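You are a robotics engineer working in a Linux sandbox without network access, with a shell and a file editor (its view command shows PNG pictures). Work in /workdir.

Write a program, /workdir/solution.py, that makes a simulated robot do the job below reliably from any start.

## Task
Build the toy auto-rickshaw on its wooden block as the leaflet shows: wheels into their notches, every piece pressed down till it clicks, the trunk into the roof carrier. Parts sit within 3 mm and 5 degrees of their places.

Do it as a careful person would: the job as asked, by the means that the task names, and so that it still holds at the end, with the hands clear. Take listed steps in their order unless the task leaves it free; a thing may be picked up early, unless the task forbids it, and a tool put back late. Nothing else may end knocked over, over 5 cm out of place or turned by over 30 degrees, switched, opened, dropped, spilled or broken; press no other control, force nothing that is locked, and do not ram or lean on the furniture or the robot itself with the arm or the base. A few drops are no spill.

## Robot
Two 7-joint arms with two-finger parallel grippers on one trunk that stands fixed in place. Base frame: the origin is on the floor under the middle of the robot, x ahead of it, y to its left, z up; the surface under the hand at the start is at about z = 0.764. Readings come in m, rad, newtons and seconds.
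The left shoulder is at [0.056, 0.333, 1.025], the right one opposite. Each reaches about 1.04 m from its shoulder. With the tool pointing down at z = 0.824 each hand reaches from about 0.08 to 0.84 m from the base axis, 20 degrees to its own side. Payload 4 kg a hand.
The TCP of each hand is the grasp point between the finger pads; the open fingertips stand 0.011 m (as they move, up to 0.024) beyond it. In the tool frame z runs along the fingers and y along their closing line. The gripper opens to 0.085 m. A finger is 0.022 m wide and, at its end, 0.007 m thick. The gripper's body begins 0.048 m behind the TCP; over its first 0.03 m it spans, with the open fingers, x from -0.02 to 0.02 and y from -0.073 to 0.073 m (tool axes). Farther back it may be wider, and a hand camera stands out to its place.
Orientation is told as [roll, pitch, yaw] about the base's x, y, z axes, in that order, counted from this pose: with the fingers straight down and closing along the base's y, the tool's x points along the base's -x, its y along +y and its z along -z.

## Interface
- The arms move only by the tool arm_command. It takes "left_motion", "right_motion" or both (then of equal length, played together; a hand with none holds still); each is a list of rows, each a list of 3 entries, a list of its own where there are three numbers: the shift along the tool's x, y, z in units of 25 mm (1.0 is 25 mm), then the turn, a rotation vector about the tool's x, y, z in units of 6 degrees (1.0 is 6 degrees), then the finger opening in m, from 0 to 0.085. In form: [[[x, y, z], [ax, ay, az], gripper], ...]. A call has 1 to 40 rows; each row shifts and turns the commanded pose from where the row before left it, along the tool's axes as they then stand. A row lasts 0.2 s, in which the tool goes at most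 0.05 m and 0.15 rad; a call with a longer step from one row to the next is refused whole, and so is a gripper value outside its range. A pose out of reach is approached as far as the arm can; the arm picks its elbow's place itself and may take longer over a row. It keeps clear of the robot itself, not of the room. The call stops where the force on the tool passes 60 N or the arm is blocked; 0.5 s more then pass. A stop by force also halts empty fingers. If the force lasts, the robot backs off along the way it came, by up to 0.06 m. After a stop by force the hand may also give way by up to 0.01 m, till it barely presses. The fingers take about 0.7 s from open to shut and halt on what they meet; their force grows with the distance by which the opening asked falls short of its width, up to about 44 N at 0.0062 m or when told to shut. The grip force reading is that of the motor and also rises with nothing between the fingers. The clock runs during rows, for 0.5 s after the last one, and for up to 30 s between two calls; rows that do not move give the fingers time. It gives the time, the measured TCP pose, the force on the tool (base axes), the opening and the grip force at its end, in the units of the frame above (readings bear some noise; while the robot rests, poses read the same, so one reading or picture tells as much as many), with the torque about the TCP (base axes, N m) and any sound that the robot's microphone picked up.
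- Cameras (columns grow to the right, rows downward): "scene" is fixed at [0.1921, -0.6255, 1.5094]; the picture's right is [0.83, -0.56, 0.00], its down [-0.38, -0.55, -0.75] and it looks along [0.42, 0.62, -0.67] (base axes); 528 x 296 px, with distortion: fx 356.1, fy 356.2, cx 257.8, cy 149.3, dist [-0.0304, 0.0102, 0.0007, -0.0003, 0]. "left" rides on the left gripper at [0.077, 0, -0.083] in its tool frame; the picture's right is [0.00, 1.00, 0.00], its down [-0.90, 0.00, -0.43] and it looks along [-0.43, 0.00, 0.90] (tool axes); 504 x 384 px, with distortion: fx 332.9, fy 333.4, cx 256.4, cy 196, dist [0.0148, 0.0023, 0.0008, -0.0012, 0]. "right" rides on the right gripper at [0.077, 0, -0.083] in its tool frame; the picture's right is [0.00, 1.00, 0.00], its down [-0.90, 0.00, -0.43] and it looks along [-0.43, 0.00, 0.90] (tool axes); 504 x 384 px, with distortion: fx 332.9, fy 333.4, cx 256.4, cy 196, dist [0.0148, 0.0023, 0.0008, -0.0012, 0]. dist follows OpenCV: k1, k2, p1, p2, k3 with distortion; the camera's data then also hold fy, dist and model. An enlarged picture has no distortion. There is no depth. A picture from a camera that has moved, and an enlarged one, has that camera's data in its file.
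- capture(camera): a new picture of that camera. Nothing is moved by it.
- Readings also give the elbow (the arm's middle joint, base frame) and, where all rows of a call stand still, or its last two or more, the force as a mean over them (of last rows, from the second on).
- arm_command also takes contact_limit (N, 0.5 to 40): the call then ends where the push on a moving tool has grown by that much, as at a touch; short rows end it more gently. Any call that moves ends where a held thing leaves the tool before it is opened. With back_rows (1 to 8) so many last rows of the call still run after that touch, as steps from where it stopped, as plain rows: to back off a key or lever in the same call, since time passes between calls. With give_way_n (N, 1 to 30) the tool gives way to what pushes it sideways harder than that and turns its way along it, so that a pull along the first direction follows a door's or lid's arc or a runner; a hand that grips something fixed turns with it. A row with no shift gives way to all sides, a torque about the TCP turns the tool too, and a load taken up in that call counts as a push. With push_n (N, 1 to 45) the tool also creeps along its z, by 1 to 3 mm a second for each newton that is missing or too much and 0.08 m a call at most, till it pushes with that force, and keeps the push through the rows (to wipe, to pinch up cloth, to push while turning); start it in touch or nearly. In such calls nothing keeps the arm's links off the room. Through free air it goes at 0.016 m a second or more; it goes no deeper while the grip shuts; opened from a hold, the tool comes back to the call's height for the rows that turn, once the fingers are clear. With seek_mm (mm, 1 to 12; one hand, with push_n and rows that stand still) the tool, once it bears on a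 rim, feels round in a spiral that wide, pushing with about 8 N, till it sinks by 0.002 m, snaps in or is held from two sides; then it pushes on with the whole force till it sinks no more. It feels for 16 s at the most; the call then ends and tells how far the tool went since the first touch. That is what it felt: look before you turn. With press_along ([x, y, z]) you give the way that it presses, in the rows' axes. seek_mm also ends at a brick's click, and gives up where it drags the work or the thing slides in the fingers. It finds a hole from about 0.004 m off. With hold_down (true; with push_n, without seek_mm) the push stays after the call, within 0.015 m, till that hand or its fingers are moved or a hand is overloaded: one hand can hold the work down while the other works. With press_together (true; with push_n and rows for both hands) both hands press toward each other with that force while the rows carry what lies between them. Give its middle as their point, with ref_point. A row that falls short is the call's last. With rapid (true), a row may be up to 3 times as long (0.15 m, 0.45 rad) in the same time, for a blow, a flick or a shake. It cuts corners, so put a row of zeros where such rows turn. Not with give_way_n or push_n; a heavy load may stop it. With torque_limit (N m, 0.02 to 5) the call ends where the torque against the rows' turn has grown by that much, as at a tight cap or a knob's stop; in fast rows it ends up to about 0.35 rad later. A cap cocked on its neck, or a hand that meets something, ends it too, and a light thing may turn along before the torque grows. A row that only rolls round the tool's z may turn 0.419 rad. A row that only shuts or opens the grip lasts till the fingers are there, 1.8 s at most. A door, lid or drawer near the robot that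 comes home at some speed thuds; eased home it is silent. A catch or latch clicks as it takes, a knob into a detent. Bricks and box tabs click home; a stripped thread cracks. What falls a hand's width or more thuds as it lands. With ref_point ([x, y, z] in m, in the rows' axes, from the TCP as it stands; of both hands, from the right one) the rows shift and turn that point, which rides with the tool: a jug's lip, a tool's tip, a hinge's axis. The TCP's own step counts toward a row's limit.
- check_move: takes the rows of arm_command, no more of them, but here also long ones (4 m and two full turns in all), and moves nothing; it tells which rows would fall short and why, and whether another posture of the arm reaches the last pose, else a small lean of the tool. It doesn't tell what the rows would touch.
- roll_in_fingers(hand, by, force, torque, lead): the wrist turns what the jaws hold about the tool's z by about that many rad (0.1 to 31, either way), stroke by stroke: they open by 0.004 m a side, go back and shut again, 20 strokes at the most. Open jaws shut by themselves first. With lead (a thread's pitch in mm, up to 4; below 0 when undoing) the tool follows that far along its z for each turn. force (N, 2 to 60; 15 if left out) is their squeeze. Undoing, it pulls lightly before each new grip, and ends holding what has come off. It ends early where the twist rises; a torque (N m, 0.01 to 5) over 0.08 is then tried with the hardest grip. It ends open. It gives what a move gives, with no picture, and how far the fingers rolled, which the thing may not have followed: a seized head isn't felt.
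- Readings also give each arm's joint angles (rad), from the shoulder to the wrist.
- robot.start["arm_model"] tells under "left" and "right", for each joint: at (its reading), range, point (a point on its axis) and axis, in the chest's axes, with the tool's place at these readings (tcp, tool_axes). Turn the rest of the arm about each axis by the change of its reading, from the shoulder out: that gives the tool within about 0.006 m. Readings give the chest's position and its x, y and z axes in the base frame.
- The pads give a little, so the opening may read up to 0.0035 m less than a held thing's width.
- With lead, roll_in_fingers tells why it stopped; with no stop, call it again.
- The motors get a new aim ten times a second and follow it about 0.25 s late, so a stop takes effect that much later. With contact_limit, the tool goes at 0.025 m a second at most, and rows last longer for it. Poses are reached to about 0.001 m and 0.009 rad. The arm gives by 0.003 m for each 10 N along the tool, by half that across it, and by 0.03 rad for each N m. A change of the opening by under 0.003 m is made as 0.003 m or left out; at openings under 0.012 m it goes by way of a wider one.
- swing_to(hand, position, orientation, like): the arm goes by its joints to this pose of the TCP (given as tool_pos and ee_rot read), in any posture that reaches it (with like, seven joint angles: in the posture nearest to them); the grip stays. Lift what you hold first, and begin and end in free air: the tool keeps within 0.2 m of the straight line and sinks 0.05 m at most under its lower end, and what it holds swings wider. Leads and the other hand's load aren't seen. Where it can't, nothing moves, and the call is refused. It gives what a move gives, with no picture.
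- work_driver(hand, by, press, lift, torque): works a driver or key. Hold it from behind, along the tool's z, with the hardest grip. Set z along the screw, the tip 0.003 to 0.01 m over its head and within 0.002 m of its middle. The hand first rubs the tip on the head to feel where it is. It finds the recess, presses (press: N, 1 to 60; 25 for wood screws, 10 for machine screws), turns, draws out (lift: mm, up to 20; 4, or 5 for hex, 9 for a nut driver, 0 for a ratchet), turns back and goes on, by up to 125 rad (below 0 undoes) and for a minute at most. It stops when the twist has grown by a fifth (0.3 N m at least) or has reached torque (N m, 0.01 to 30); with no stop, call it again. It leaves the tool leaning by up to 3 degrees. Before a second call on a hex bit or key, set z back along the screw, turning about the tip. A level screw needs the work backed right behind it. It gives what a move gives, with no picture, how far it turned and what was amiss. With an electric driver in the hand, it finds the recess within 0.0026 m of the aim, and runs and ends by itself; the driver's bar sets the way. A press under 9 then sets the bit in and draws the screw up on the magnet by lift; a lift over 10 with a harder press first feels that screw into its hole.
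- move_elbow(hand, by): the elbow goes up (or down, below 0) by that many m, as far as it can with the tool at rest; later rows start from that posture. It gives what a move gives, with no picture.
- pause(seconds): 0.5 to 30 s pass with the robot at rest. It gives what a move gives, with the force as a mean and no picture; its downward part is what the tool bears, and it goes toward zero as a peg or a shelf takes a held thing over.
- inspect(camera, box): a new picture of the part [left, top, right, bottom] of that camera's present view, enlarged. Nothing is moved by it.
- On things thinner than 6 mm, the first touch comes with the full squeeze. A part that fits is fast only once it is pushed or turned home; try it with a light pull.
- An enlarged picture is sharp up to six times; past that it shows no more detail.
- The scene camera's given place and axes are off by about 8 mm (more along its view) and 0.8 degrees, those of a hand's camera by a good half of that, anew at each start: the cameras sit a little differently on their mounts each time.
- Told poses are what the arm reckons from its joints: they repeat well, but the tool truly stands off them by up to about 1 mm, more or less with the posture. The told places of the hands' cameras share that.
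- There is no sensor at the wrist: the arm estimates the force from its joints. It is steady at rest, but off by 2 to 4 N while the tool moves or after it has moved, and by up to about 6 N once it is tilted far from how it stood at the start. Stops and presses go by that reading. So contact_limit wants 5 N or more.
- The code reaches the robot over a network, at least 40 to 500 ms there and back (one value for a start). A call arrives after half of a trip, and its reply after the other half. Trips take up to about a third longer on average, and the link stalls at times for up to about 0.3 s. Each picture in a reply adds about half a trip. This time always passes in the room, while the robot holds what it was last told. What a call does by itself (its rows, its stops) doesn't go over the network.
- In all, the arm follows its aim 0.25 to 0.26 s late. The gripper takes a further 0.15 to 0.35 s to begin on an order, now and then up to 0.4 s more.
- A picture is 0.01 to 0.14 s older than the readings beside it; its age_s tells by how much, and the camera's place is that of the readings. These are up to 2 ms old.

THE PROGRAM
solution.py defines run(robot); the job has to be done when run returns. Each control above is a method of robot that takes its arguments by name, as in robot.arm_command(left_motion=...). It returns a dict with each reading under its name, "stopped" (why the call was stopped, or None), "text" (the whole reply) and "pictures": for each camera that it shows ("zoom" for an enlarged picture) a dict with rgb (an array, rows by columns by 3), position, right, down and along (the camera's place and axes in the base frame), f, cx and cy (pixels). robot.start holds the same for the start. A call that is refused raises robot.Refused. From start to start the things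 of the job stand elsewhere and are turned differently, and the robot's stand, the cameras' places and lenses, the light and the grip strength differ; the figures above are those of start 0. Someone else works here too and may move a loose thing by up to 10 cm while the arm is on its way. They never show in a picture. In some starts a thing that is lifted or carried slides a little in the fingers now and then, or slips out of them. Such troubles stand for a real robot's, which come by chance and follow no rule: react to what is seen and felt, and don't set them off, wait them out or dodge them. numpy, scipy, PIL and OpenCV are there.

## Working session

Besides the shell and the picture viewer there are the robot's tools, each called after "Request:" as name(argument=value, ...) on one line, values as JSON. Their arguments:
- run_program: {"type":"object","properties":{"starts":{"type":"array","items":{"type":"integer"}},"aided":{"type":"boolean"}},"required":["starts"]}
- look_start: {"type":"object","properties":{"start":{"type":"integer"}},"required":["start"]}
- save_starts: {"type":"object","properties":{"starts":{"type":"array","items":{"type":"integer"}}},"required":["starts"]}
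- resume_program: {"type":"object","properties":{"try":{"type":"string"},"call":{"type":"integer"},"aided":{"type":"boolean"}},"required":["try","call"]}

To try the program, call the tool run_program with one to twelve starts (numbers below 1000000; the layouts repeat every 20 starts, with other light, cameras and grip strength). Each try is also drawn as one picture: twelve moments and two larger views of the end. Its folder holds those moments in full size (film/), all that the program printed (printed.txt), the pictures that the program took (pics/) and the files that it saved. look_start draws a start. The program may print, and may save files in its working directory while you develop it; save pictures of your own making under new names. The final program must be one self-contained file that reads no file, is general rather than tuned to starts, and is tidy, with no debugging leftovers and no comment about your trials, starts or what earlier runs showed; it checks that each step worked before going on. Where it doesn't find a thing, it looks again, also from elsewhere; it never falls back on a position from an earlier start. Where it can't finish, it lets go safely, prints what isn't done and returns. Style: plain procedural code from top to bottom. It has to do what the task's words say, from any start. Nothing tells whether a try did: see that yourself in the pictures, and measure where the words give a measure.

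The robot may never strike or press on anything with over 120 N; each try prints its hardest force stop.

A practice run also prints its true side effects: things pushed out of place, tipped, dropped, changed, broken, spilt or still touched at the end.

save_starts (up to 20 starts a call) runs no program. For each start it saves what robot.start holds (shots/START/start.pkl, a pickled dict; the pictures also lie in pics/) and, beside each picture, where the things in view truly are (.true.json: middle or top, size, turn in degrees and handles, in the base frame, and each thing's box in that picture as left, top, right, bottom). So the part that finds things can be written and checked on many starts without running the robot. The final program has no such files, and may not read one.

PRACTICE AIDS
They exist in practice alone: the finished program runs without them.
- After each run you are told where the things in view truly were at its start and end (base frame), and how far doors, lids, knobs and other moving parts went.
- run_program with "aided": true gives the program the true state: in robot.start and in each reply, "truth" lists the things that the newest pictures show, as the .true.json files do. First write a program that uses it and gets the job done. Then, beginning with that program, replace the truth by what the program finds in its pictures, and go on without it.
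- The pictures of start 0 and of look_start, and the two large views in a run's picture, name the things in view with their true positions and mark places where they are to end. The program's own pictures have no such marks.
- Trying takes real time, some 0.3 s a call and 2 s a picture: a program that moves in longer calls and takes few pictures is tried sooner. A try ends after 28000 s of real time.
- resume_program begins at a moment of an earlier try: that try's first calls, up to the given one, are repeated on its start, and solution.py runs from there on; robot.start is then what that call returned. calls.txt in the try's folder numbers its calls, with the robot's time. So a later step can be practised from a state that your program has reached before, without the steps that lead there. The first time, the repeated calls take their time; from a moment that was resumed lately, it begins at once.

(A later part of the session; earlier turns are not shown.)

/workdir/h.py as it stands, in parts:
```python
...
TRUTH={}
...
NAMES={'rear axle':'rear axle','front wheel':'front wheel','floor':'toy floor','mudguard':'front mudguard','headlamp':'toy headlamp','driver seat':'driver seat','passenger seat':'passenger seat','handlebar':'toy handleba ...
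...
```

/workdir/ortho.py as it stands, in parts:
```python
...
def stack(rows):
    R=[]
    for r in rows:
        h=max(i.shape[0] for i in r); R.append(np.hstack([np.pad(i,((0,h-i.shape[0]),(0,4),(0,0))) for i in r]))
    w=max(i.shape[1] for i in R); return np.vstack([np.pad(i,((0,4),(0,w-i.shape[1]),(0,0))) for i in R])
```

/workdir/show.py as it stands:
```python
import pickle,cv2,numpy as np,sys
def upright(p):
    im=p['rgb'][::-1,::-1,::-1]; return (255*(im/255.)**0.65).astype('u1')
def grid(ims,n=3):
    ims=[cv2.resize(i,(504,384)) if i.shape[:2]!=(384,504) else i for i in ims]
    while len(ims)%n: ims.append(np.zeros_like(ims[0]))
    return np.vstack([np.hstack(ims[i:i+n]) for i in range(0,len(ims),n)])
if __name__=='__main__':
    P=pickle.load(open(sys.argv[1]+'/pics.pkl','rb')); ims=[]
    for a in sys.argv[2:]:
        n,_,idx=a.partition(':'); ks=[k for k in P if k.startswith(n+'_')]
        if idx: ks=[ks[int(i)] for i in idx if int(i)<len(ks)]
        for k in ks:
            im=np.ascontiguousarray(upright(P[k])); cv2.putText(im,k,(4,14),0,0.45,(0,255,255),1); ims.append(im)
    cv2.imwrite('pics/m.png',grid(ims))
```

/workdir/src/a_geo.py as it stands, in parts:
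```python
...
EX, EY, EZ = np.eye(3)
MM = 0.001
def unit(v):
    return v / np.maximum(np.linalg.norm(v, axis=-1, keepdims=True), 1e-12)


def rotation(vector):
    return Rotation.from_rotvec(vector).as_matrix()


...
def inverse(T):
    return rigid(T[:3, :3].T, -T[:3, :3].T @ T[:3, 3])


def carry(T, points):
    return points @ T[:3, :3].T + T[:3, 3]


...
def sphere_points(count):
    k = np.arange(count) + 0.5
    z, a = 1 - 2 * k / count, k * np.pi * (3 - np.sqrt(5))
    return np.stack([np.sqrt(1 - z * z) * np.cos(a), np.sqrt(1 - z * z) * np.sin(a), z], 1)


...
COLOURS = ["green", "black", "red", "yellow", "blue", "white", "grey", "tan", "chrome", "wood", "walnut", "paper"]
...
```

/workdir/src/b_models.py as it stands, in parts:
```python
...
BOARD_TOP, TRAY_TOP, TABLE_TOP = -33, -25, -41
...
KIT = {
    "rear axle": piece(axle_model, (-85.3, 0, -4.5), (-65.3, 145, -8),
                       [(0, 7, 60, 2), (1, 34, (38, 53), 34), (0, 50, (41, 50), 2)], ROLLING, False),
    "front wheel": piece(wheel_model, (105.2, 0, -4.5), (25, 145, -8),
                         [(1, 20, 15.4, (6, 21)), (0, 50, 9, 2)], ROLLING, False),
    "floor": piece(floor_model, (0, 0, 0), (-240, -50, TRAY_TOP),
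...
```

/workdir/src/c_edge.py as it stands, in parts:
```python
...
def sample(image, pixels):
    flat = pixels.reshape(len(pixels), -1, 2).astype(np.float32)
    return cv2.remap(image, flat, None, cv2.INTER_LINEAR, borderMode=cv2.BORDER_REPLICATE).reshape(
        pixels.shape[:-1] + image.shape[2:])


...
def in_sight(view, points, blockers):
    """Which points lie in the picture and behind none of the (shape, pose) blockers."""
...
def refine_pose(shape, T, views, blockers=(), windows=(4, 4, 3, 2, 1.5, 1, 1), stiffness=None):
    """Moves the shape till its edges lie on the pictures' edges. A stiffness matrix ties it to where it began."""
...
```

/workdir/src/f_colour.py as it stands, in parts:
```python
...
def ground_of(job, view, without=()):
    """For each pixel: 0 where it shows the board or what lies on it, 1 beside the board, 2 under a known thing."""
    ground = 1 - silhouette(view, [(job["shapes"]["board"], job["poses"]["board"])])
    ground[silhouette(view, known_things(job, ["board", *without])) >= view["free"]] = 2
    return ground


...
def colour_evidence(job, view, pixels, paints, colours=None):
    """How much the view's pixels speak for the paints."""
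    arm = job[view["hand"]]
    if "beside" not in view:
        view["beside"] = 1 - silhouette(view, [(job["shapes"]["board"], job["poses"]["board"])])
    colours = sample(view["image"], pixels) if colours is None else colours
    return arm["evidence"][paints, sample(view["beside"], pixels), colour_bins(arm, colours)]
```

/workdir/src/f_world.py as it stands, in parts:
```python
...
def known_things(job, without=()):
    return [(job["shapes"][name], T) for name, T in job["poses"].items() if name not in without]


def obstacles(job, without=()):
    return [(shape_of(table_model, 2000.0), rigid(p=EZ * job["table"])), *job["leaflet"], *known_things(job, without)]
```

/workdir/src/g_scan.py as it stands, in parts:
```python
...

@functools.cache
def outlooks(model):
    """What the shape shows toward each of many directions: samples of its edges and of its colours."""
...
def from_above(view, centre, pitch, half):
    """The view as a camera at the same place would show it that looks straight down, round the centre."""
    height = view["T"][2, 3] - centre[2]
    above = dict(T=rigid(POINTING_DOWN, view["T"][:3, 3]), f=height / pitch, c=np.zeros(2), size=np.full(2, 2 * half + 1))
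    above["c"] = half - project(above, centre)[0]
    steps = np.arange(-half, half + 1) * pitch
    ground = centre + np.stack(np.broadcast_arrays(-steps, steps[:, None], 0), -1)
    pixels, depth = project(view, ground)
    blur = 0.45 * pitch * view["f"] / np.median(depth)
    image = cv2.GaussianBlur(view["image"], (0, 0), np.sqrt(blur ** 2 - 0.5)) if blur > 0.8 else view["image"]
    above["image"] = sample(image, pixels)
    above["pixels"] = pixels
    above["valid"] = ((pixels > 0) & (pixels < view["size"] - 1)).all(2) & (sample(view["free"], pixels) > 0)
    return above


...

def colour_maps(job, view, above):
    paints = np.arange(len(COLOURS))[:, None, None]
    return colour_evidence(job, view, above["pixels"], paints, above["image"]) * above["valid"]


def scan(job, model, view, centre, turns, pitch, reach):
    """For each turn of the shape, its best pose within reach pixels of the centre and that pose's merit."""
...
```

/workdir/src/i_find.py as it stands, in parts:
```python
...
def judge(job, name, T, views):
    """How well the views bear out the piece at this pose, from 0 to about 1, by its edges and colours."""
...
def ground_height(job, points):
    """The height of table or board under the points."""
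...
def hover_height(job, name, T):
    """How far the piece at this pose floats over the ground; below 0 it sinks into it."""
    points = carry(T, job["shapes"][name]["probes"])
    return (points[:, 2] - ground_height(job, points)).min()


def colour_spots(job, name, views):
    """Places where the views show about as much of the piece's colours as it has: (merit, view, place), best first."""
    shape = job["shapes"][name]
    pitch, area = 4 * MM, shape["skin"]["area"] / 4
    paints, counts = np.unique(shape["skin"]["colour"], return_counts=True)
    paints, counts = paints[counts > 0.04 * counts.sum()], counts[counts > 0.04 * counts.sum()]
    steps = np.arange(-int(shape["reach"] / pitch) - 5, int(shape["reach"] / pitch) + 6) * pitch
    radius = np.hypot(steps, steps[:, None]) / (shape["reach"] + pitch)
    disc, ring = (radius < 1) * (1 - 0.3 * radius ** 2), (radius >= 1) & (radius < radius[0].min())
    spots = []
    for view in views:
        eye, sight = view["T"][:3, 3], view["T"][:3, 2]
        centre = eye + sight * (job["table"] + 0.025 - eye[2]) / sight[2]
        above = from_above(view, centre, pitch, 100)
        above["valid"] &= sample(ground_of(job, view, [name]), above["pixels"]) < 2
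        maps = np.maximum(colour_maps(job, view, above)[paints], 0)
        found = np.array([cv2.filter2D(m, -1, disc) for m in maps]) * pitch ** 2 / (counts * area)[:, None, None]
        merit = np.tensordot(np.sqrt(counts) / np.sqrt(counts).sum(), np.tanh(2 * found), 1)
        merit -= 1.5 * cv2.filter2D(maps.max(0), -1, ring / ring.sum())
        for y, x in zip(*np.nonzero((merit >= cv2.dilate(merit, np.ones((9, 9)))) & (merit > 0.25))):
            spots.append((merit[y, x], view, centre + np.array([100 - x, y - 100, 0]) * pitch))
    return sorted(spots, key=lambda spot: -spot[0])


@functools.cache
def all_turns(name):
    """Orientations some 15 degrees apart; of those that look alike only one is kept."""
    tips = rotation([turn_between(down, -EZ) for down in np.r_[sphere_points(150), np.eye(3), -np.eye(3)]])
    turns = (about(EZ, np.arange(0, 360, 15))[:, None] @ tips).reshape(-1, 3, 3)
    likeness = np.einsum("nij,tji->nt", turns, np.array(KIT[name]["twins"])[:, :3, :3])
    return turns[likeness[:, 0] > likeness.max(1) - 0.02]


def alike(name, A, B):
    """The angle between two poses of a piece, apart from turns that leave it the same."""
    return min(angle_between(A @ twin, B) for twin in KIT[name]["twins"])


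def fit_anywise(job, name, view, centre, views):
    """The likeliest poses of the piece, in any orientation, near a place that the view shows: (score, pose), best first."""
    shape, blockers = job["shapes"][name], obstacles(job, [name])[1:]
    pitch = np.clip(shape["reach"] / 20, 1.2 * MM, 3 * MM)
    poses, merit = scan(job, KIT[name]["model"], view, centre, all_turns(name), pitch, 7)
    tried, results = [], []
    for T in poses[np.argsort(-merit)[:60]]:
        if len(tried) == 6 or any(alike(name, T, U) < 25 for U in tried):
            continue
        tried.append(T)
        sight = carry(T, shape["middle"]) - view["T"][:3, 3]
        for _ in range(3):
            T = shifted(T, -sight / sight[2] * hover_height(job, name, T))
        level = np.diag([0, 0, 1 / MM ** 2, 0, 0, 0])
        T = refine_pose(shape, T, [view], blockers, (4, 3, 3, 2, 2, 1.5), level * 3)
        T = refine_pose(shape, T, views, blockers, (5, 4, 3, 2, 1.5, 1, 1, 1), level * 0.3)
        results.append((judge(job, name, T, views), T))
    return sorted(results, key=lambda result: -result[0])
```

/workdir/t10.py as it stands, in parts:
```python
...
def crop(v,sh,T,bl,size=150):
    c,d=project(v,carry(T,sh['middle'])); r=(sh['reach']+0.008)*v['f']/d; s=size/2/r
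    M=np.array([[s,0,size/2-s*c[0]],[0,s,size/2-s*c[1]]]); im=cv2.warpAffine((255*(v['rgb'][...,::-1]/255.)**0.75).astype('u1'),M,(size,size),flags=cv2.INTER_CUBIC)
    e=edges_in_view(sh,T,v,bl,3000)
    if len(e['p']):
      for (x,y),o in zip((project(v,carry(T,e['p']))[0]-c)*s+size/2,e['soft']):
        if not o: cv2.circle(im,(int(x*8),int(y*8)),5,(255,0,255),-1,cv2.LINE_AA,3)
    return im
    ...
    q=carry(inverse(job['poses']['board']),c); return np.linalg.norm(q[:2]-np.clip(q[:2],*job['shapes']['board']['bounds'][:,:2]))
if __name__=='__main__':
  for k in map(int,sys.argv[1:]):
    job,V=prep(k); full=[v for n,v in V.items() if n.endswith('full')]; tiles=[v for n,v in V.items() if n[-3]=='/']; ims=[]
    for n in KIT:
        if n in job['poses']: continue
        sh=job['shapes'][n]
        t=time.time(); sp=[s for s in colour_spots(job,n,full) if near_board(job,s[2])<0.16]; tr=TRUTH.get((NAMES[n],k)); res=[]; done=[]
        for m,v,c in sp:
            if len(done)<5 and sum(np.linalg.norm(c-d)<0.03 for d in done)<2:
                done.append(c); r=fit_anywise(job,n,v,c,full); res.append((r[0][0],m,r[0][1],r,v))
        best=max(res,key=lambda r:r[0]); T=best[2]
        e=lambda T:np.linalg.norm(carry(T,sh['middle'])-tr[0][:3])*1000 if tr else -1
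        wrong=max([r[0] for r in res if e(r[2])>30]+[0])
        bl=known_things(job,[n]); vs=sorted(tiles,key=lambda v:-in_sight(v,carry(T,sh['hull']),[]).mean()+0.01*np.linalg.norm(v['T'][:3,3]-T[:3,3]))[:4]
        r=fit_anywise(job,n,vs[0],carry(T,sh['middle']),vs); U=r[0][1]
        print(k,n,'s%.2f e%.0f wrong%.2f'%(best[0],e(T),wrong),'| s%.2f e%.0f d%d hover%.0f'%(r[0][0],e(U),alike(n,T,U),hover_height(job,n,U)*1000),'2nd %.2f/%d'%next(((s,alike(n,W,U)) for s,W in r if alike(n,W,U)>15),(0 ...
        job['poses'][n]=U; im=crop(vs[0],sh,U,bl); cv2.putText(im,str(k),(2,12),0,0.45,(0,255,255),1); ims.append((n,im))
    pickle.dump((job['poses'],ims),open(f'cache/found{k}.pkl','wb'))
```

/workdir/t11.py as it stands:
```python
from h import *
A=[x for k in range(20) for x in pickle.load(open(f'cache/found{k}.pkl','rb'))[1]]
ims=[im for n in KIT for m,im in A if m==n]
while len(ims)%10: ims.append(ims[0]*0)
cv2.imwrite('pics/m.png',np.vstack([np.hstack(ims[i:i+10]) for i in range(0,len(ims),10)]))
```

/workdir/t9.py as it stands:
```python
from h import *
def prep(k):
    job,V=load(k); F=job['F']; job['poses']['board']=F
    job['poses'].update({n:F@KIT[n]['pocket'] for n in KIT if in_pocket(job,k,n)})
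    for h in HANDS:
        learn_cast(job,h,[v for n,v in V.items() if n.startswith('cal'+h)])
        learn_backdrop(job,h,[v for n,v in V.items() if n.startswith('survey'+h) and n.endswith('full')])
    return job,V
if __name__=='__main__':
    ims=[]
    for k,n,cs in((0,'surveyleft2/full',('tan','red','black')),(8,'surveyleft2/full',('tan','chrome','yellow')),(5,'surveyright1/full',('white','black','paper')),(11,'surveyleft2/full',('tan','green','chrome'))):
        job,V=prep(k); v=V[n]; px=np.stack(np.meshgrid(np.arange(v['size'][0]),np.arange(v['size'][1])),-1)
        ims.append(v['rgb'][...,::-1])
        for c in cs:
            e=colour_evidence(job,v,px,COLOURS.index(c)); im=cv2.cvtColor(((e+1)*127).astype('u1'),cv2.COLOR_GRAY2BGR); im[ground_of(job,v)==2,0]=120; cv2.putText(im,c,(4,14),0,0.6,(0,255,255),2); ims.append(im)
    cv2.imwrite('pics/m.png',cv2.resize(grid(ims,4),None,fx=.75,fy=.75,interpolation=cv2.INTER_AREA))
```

View /workdir/pics/m.png

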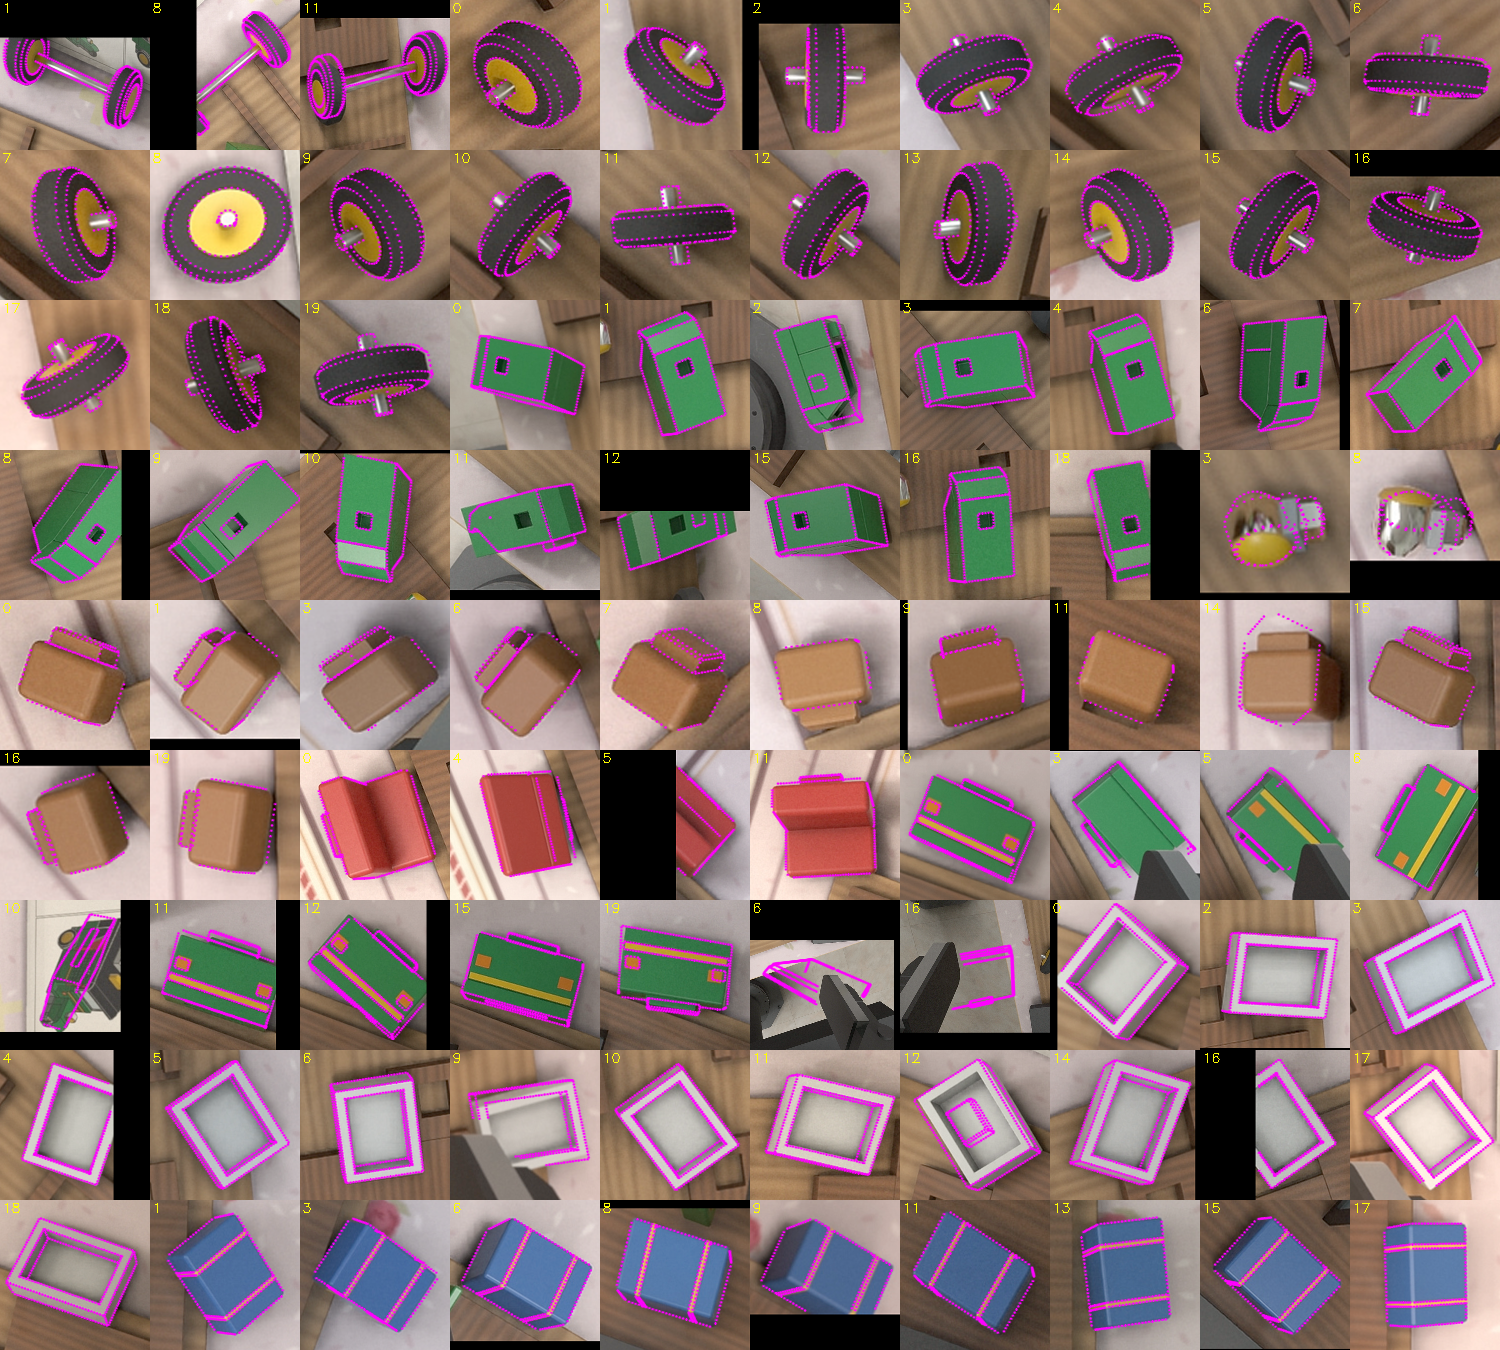

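```bash
cd /workdir && python - <<'EOF'
s=open('src/i_find.py').read()
a=s.index('def fit_anywise')
s=s[:a]+'''def scan_together(job, name, centre, views, turns, pitch, reach):
    """For each turn, the pose on which the views agree and its merit; the ground settles what they leave open."""
    shape = job["shapes"][name]
    resting = ground_height(job, centre[None]) - ((shape["hull"] - shape["middle"]) @ turns[:, 2].T).min(0)
    scans = [scan(job, KIT[name]["model"], view, centre, turns, pitch, reach) for view in views]
    middles = np.array([poses[:, :3, 3] + turns @ shape["middle"] for poses, _ in scans])
    sights = unit(middles - np.array([view["T"][:3, 3] for view in views])[:, None])
    across = np.eye(3) - sights[..., :, None] * sights[..., None, :]
    pull = (across @ middles[..., None]).sum(0) + 0.02 * resting[:, None, None] * EZ[:, None]
    middle = np.linalg.solve(across.sum(0) + np.diag([0, 0, 0.02]), pull)[..., 0]
    discord = np.linalg.norm(across @ (middle - middles)[..., None], axis=(2, 3)).mean(0)
    poses = scans[0][0]
    poses[:, :3, 3] = middle - turns @ shape["middle"]
    return poses, np.mean([merit for _, merit in scans], 0) - 0.02 * discord / pitch


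SMALL_TURNS = rotation(np.radians(3.5) * np.array([step for step in itertools.product(range(-3, 4), repeat=3)
                                                    if np.linalg.norm(step) < 3.1]))


def fit_anywise(job, name, centre, views, tries=6):
    """The likeliest pose of the piece near the centre, in any orientation, and its score."""
    shape, blockers = job["shapes"][name], obstacles(job, [name])[1:]
    pitch = np.clip(shape["reach"] / 16, 1.2 * MM, 5 * MM)
    poses, merit = scan_together(job, name, centre, views, all_turns(name), pitch, 7)
    tried, results = [], []
    for T in poses[np.argsort(-merit)[:200]]:
        if len(tried) == tries or any(alike(name, T, U) < 20 for U in tried):
            continue
        tried.append(T)
        near, merit = scan_together(job, name, carry(T, shape["middle"]), views, SMALL_TURNS @ T[:3, :3], pitch / 2, 6)
        T = refine_pose(shape, near[merit.argmax()], views, blockers, (3, 2.5, 2, 1.5, 1, 1, 1, 1),
                        np.diag([0, 0, 0.3 / MM ** 2, 0, 0, 0]))
        afloat = max(0, abs(hover_height(job, name, T) + 3 * MM) / MM - 6)
        results.append((judge(job, name, T, views) + 0.015 * T[2, 2] - 0.01 * afloat, T))
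    job["results"] = results
    return max(results, key=lambda result: result[0])
'''
open('src/i_find.py','w').write(s)
EOF
cat > t12.py <<'EOF'
from h import *
from t9 import prep
from t10 import near_board
ims=[]
for k,n in((6,'canopy'),(16,'canopy'),(10,'cowl')):
    job,V=prep(k); full=[v for m,v in V.items() if m.endswith('full')]; tr=np.array(TRUTH[NAMES[n],k][0][:3])
    print(k,[(round(m,2),v['name'][6:12],((c-tr)*1000).round()[:2].tolist()) for m,v,c in colour_spots(job,n,full)][:8])
    for m in('surveyright0/full','surveyright3/full') if n=='canopy' else('surveyright1/full','surveyright2/full'):
        if m not in V: continue
        v=V[m]; px=np.stack(np.meshgrid(np.arange(v['size'][0]),np.arange(v['size'][1])),-1); ims.append(v['rgb'][...,::-1])
        e=colour_evidence(job,v,px,COLOURS.index('black' if n=='canopy' else 'green')); im=cv2.cvtColor(((e+1)*127).astype('u1'),cv2.COLOR_GRAY2BGR); im[ground_of(job,v)==2,0]=120; ims.append(im)
cv2.imwrite('pics/m.png',cv2.resize(grid(ims,4),None,fx=.6,fy=.6,interpolation=cv2.INTER_AREA))
EOF
python t12.py
```

```text
6 [(np.float64(0.86), 'right0', [-190.0, 247.0]), (np.float64(0.86), 'right3', [-117.0, 74.0]), (np.float64(0.86), 'right3', [-145.0, 58.0]), (np.float64(0.86), 'left0/', [-122.0, 405.0]), (np.float64(0.86), 'right0', [-162.0, 259.0]), (np.float64(0.85), 'full', [-120.0, 393.0]), (np.float64(0.85), 'right3', [-201.0, 86.0]), (np.float64(0.84), 'left3/', [-131.0, 532.0])]
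16 [(np.float64(0.95), 'right0', [-177.0, 183.0]), (np.float64(0.94), 'right0', [-141.0, 183.0]), (np.float64(0.92), 'left0/', [-168.0, 333.0]), (np.float64(0.92), 'left3/', [-209.0, 490.0]), (np.float64(0.9), 'full', [-209.0, 374.0]), (np.float64(0.89), 'left3/', [-157.0, 478.0]), (np.float64(0.89), 'right3', [11.0, -11.0]), (np.float64(0.89), 'right3', [-221.0, -7.0])]
10 [(np.float64(0.98), 'full', [-108.0, 462.0]), (np.float64(0.94), 'right1', [-4.0, 8.0]), (np.float64(0.94), 'right2', [-2.0, -4.0]), (np.float64(0.85), 'full', [56.0, 306.0]), (np.float64(0.77), 'left1/', [-113.0, 464.0]), (np.float64(0.75), 'left2/', [-118.0, 455.0]), (np.float64(0.74), 'left0/', [-106.0, 459.0]), (np.float64(0.35), 'full', [52.0, 190.0])]
```

View /workdir/pics/m.png

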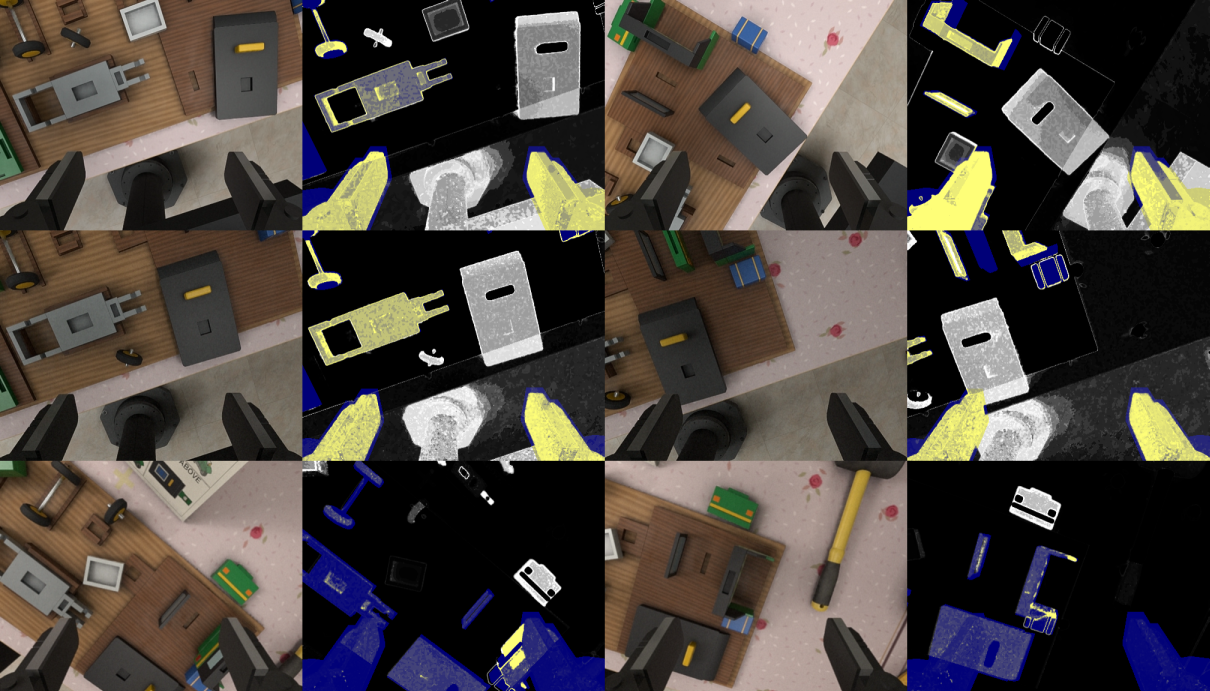

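```bash
cd /workdir && python - <<'EOF'
s=open('src/i_find.py').read()
a=s.index('def colour_spots'); b=s.index('@functools.cache\ndef all_turns')
s=s[:a]+'''def colour_spots(job, name, views):
    """Places where the views show about as much of the piece's colours as it has, the likeliest first."""
    shape, board = job["shapes"][name], job["poses"]["board"]
    pitch, half = 4 * MM, 160
    paints, counts = np.unique(shape["skin"]["colour"], return_counts=True)
    paints, counts = paints[counts > 0.03 * counts.sum()], counts[counts > 0.03 * counts.sum()]
    expected = counts * shape["skin"]["area"] / 4 / pitch ** 2
    steps = np.arange(-int(shape["reach"] / pitch) - 5, int(shape["reach"] / pitch) + 6) * pitch
    radius = np.hypot(steps, steps[:, None]) / (shape["reach"] + pitch)
    disc, ring = (radius < 1) * (1 - 0.5 * radius ** 2), (radius >= 1) & (radius < radius[0].min())
    centre = carry(board, np.array([0, 45, TABLE_TOP + 25]) * MM)
    total, weight = 0, 0.3
    for view in views:
        above = from_above(view, centre, pitch, half)
        cover = cv2.filter2D(above["valid"].astype(np.float32), -1, disc / disc.sum()) ** 4
        above["valid"] &= sample(ground_of(job, view, [name]), above["pixels"]) < 2
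        maps = np.clip(2 * colour_maps(job, view, above, paints), 0, 1)
        found = np.array([cv2.filter2D(m, -1, disc) for m in maps]) / expected[:, None, None]
        merit = np.average(np.tanh(1.5 * found), 0, counts ** 0.3) - 1.5 * cv2.filter2D(maps.max(0), -1, ring / ring.sum())
        total, weight = total + cover * merit, weight + cover
    local = carry(inverse(board), above["ground"])[..., :2]
    merit = total / weight - 2 * np.linalg.norm(local - np.clip(local, *job["shapes"]["board"]["bounds"][:, :2]), axis=2)
    peaks = (merit >= cv2.dilate(merit, np.ones((11, 11)))) & (merit > 0.1)
    return above["ground"][peaks][np.argsort(-merit[peaks])]


def views_of(job, name, centre, views):
    """The three views that show most of the room that the piece would take up at the centre."""
    points = centre + sphere_points(40) * job["shapes"][name]["reach"] * [0.8, 0.8, 0.1] + EZ * 0.01
    shares = np.array([in_sight(view, points, obstacles(job, [name])[1:]).mean() for view in views])
    return [views[k] for k in np.argsort(-shares)[:3] if shares[k] > max(0.3, shares.max() - 0.25)]


'''+s[b:]
open('src/i_find.py','w').write(s)
s=open('src/g_scan.py').read()
s=s.replace('''def colour_maps(job, view, above):
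    paints = np.arange(len(COLOURS))[:, None, None]
    return colour_evidence(job, view, above["pixels"], paints, above["image"]) * above["valid"]''','''def colour_maps(job, view, above, paints=np.arange(len(COLOURS))):
    return colour_evidence(job, view, above["pixels"], paints[:, None, None], above["image"]) * above["valid"]''')
s=s.replace('''    above["pixels"] = pixels
''','''    above["ground"], above["pixels"] = ground, pixels
''')
s=s.replace("blur = 0.45 * pitch * view[\"f\"] / np.median(depth)","blur = 0.45 * pitch * view[\"f\"] / height")
s=s.replace('''    above["valid"] = ((pixels > 0) & (pixels < view["size"] - 1)).all(2) & (sample(view["free"], pixels) > 0)''','''    above["valid"] = ((pixels > 0) & (pixels < view["size"] - 1)).all(2) & (sample(view["free"], pixels) > 0) & (depth > 0.03)''')
open('src/g_scan.py','w').write(s)
s=open('t10.py').read()
a=s.index("if __name__")
s=s[:a]+'''if __name__=='__main__':
  for k in map(int,sys.argv[1:]):
    job,V=prep(k); full=[v for n,v in V.items() if n.endswith('full')]; ims=[]
    for n in KIT:
        if n in job['poses']: continue
        sh=job['shapes'][n]
        t=time.time(); sp=colour_spots(job,n,full); tr=TRUTH.get((NAMES[n],k)); res=[]
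        for c in sp[:3]:
            vs=views_of(job,n,c,full)
            if vs: res.append((*fit_anywise(job,n,c,vs),vs,job['results']))
            if res and res[-1][0]>0.5: break
        s,U,vs,r=max(res,key=lambda r:r[0])
        e=np.linalg.norm(carry(U,sh['middle'])-tr[0][:3])*1000 if tr else -1
        print(k,n,np.array([r[0] for r in res]),'e%.0f v%d h%.0f'%(e,len(vs),hover_height(job,n,U)*1000),'2nd %.2f/%d'%max([(s,alike(n,W,U)) for s,W in r if alike(n,W,U)>15]+[(0,0)]),'tilt %d/%d'%(np.degrees(np.arccos(U[2,2])),tr[0][7] if tr else -1),'%.0fs'%(time.time()-t),flush=True)
        job['poses'][n]=U; im=crop(vs[0],sh,U,known_things(job,[n])); cv2.putText(im,str(k),(2,12),0,0.45,(0,255,255),1); ims.append((n,im))
    pickle.dump((job['poses'],ims),open(f'cache/found{k}.pkl','wb'))
'''
open('t10.py','w').write(s)
EOF
export OMP_NUM_THREADS=1 OPENBLAS_NUM_THREADS=1; time (python t10.py {0..9} > o1 2>&1 & python t10.py {10..19} > o2 2>&1; wait); cat o1 o2 | sort -k2,3 -s | grep -v -E "(wheel|carrier|trunk).* \[0.[5-9][0-9 ]*\] e[0-3] " | cut -c1-110; python t11.py
```

```text
6 canopy [0.71] e2 v2 h-2 2nd 0.52/179 tilt 0/0 3s
16 canopy [0.73] e1 v2 h-3 2nd 0.60/179 tilt 0/0 2s
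10 cowl [0.45 0.48 0.31] e322 v1 h1 2nd 0.45/163 tilt 148/90 4s
19 cowl [0.55] e1 v3 h-1 2nd 0.55/179 tilt 96/99 2s
5 cowl [0.56] e6 v2 h-10 2nd 0.49/166 tilt 79/90 1s
12 cowl [0.58] e1 v2 h-5 2nd 0.54/179 tilt 80/83 1s
0 cowl [0.59] e2 v2 h-7 2nd 0.59/173 tilt 93/90 2s
3 cowl [0.63] e7 v2 h-8 2nd 0.56/19 tilt 87/90 1s
15 cowl [0.63] e2 v2 h-1 2nd 0.27/109 tilt 80/81 1s
11 cowl [0.64] e1 v2 h-1 2nd 0.62/179 tilt 81/79 2s
6 cowl [0.69] e3 v1 h-3 2nd 0.56/29 tilt 79/79 1s
0 driver seat [0.8] e1 v2 h1 2nd 0.74/62 tilt 87/90 1s
1 driver seat [0.75] e2 v2 h1 2nd 0.72/64 tilt 87/87 1s
3 driver seat [0.65] e5 v2 h-10 2nd 0.62/46 tilt 21/90 1s
6 driver seat [0.78] e1 v2 h-0 2nd 0.77/86 tilt 81/83 1s
7 driver seat [0.68] e5 v2 h-10 2nd 0.68/77 tilt 15/85 1s
8 driver seat [0.77] e5 v2 h-8 2nd 0.70/74 tilt 39/98 1s
9 driver seat [0.74] e7 v2 h-7 2nd 0.71/86 tilt 25/68 1s
11 driver seat [0.66] e3 v3 h-8 2nd 0.66/42 tilt 42/0 2s
14 driver seat [0.62] e4 v2 h1 2nd 0.61/79 tilt 16/90 1s
15 driver seat [0.79] e2 v3 h3 2nd 0.65/60 tilt 89/92 1s
16 driver seat [0.79] e1 v2 h-1 2nd 0.70/78 tilt 62/68 1s
19 driver seat [0.74] e1 v3 h1 2nd 0.66/107 tilt 65/70 1s
3 front wheel [0.56] e4 v3 h2 2nd 0.44/15 tilt 0/0 1s
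8 front wheel [0.57] e123 v3 h1 2nd 0.39/25 tilt 7/65 1s
9 front wheel [0.5  0.21 0.41] e2 v3 h0 2nd 0.38/25 tilt 11/0 2s
10 front wheel [0.49 0.17 0.3 ] e1 v3 h0 2nd 0.33/55 tilt 6/0 2s
14 front wheel [0.56] e4 v3 h4 2nd 0.35/44 tilt 1/0 1s
8 headlamp [0.45 0.36 0.37] e4 v2 h-6 2nd 0.43/176 tilt 53/75 2s
3 headlamp [0.51] e2 v3 h-0 2nd 0.43/33 tilt 80/83 2s
10 mudguard [0.57] e3 v3 h-7 2nd 0.49/179 tilt 0/0 2s
2 mudguard [0.62] e2 v3 h-2 2nd 0.57/90 tilt 87/90 2s
9 mudguard [0.62] e4 v3 h-4 2nd 0.50/179 tilt 3/0 2s
3 mudguard [0.65] e1 v3 h-1 2nd 0.53/31 tilt 4/1 1s
18 mudguard [0.65] e8 v2 h-2 2nd 0.59/179 tilt 3/14 1s
4 mudguard [0.67] e3 v3 h-3 2nd 0.52/178 tilt 2/1 2s
0 mudguard [0.72] e3 v2 h-4 2nd 0.60/90 tilt 20/20 2s
7 mudguard [0.73] e1 v3 h0 2nd 0.49/33 tilt 17/18 1s
15 mudguard [0.74] e1 v3 h-0 2nd 0.51/88 tilt 10/10 2s
16 mudguard [0.74] e1 v3 h-1 2nd 0.51/177 tilt 3/2 2s
1 mudguard [0.75] e1 v3 h-1 2nd 0.60/16 tilt 1/1 2s
8 mudguard [0.79] e1 v3 h-1 2nd 0.54/179 tilt 15/16 2s
12 mudguard [0.79] e4 v1 h-4 2nd 0.75/28 tilt 17/15 1s
11 mudguard [0.82] e2 v3 h1 2nd 0.54/162 tilt 2/1 2s
6 mudguard [0.8] e1 v3 h-0 2nd 0.56/30 tilt 17/18 2s
0 passenger seat [0.84] e1 v2 h1 2nd 0.70/179 tilt 79/80 2s
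4 passenger seat [0.66] e1 v2 h-1 2nd 0.60/178 tilt 42/41 1s
5 passenger seat [0.7] e4 v1 h-2 2nd 0.68/176 tilt 59/98 1s
11 passenger seat [0.81] e4 v1 h-2 2nd 0.75/21 tilt 79/79 1s
1 rear axle [0.54] e0 v2 h-0 2nd 0.32/16 tilt 10/124 2s
8 rear axle [0.35 0.22 0.26] e163 v2 h2 2nd 0.30/20 tilt 70/7 2s
11 rear axle [0.58] e1 v3 h-1 2nd 0.33/30 tilt 4/12 2s
3 roof carrier [0.78] e4 v2 h1 2nd 0.67/15 tilt 2/3 1s
4 roof carrier [0.9] e5 v1 h3 2nd 0.70/178 tilt 4/2 1s
5 roof carrier [0.75] e4 v3 h3 2nd 0.72/18 tilt 0/0 1s
10 roof carrier [0.71] e7 v3 h-5 2nd 0.65/18 tilt 1/2 2s
18 roof carrier [0.66] e4 v3 h-0 2nd 0.55/178 tilt 24/24 2s
9 trunk [0.6] e-1 v2 h1 2nd 0.57/67 tilt 15/-1 1s
11 trunk [0.71] e5 v3 h3 2nd 0.67/173 tilt 4/0 2s
8 trunk [0.73] e4 v3 h0 2nd 0.70/179 tilt 8/0 1s
real	1m16.157s
user	2m22.955s
sys	0m1.574s
```

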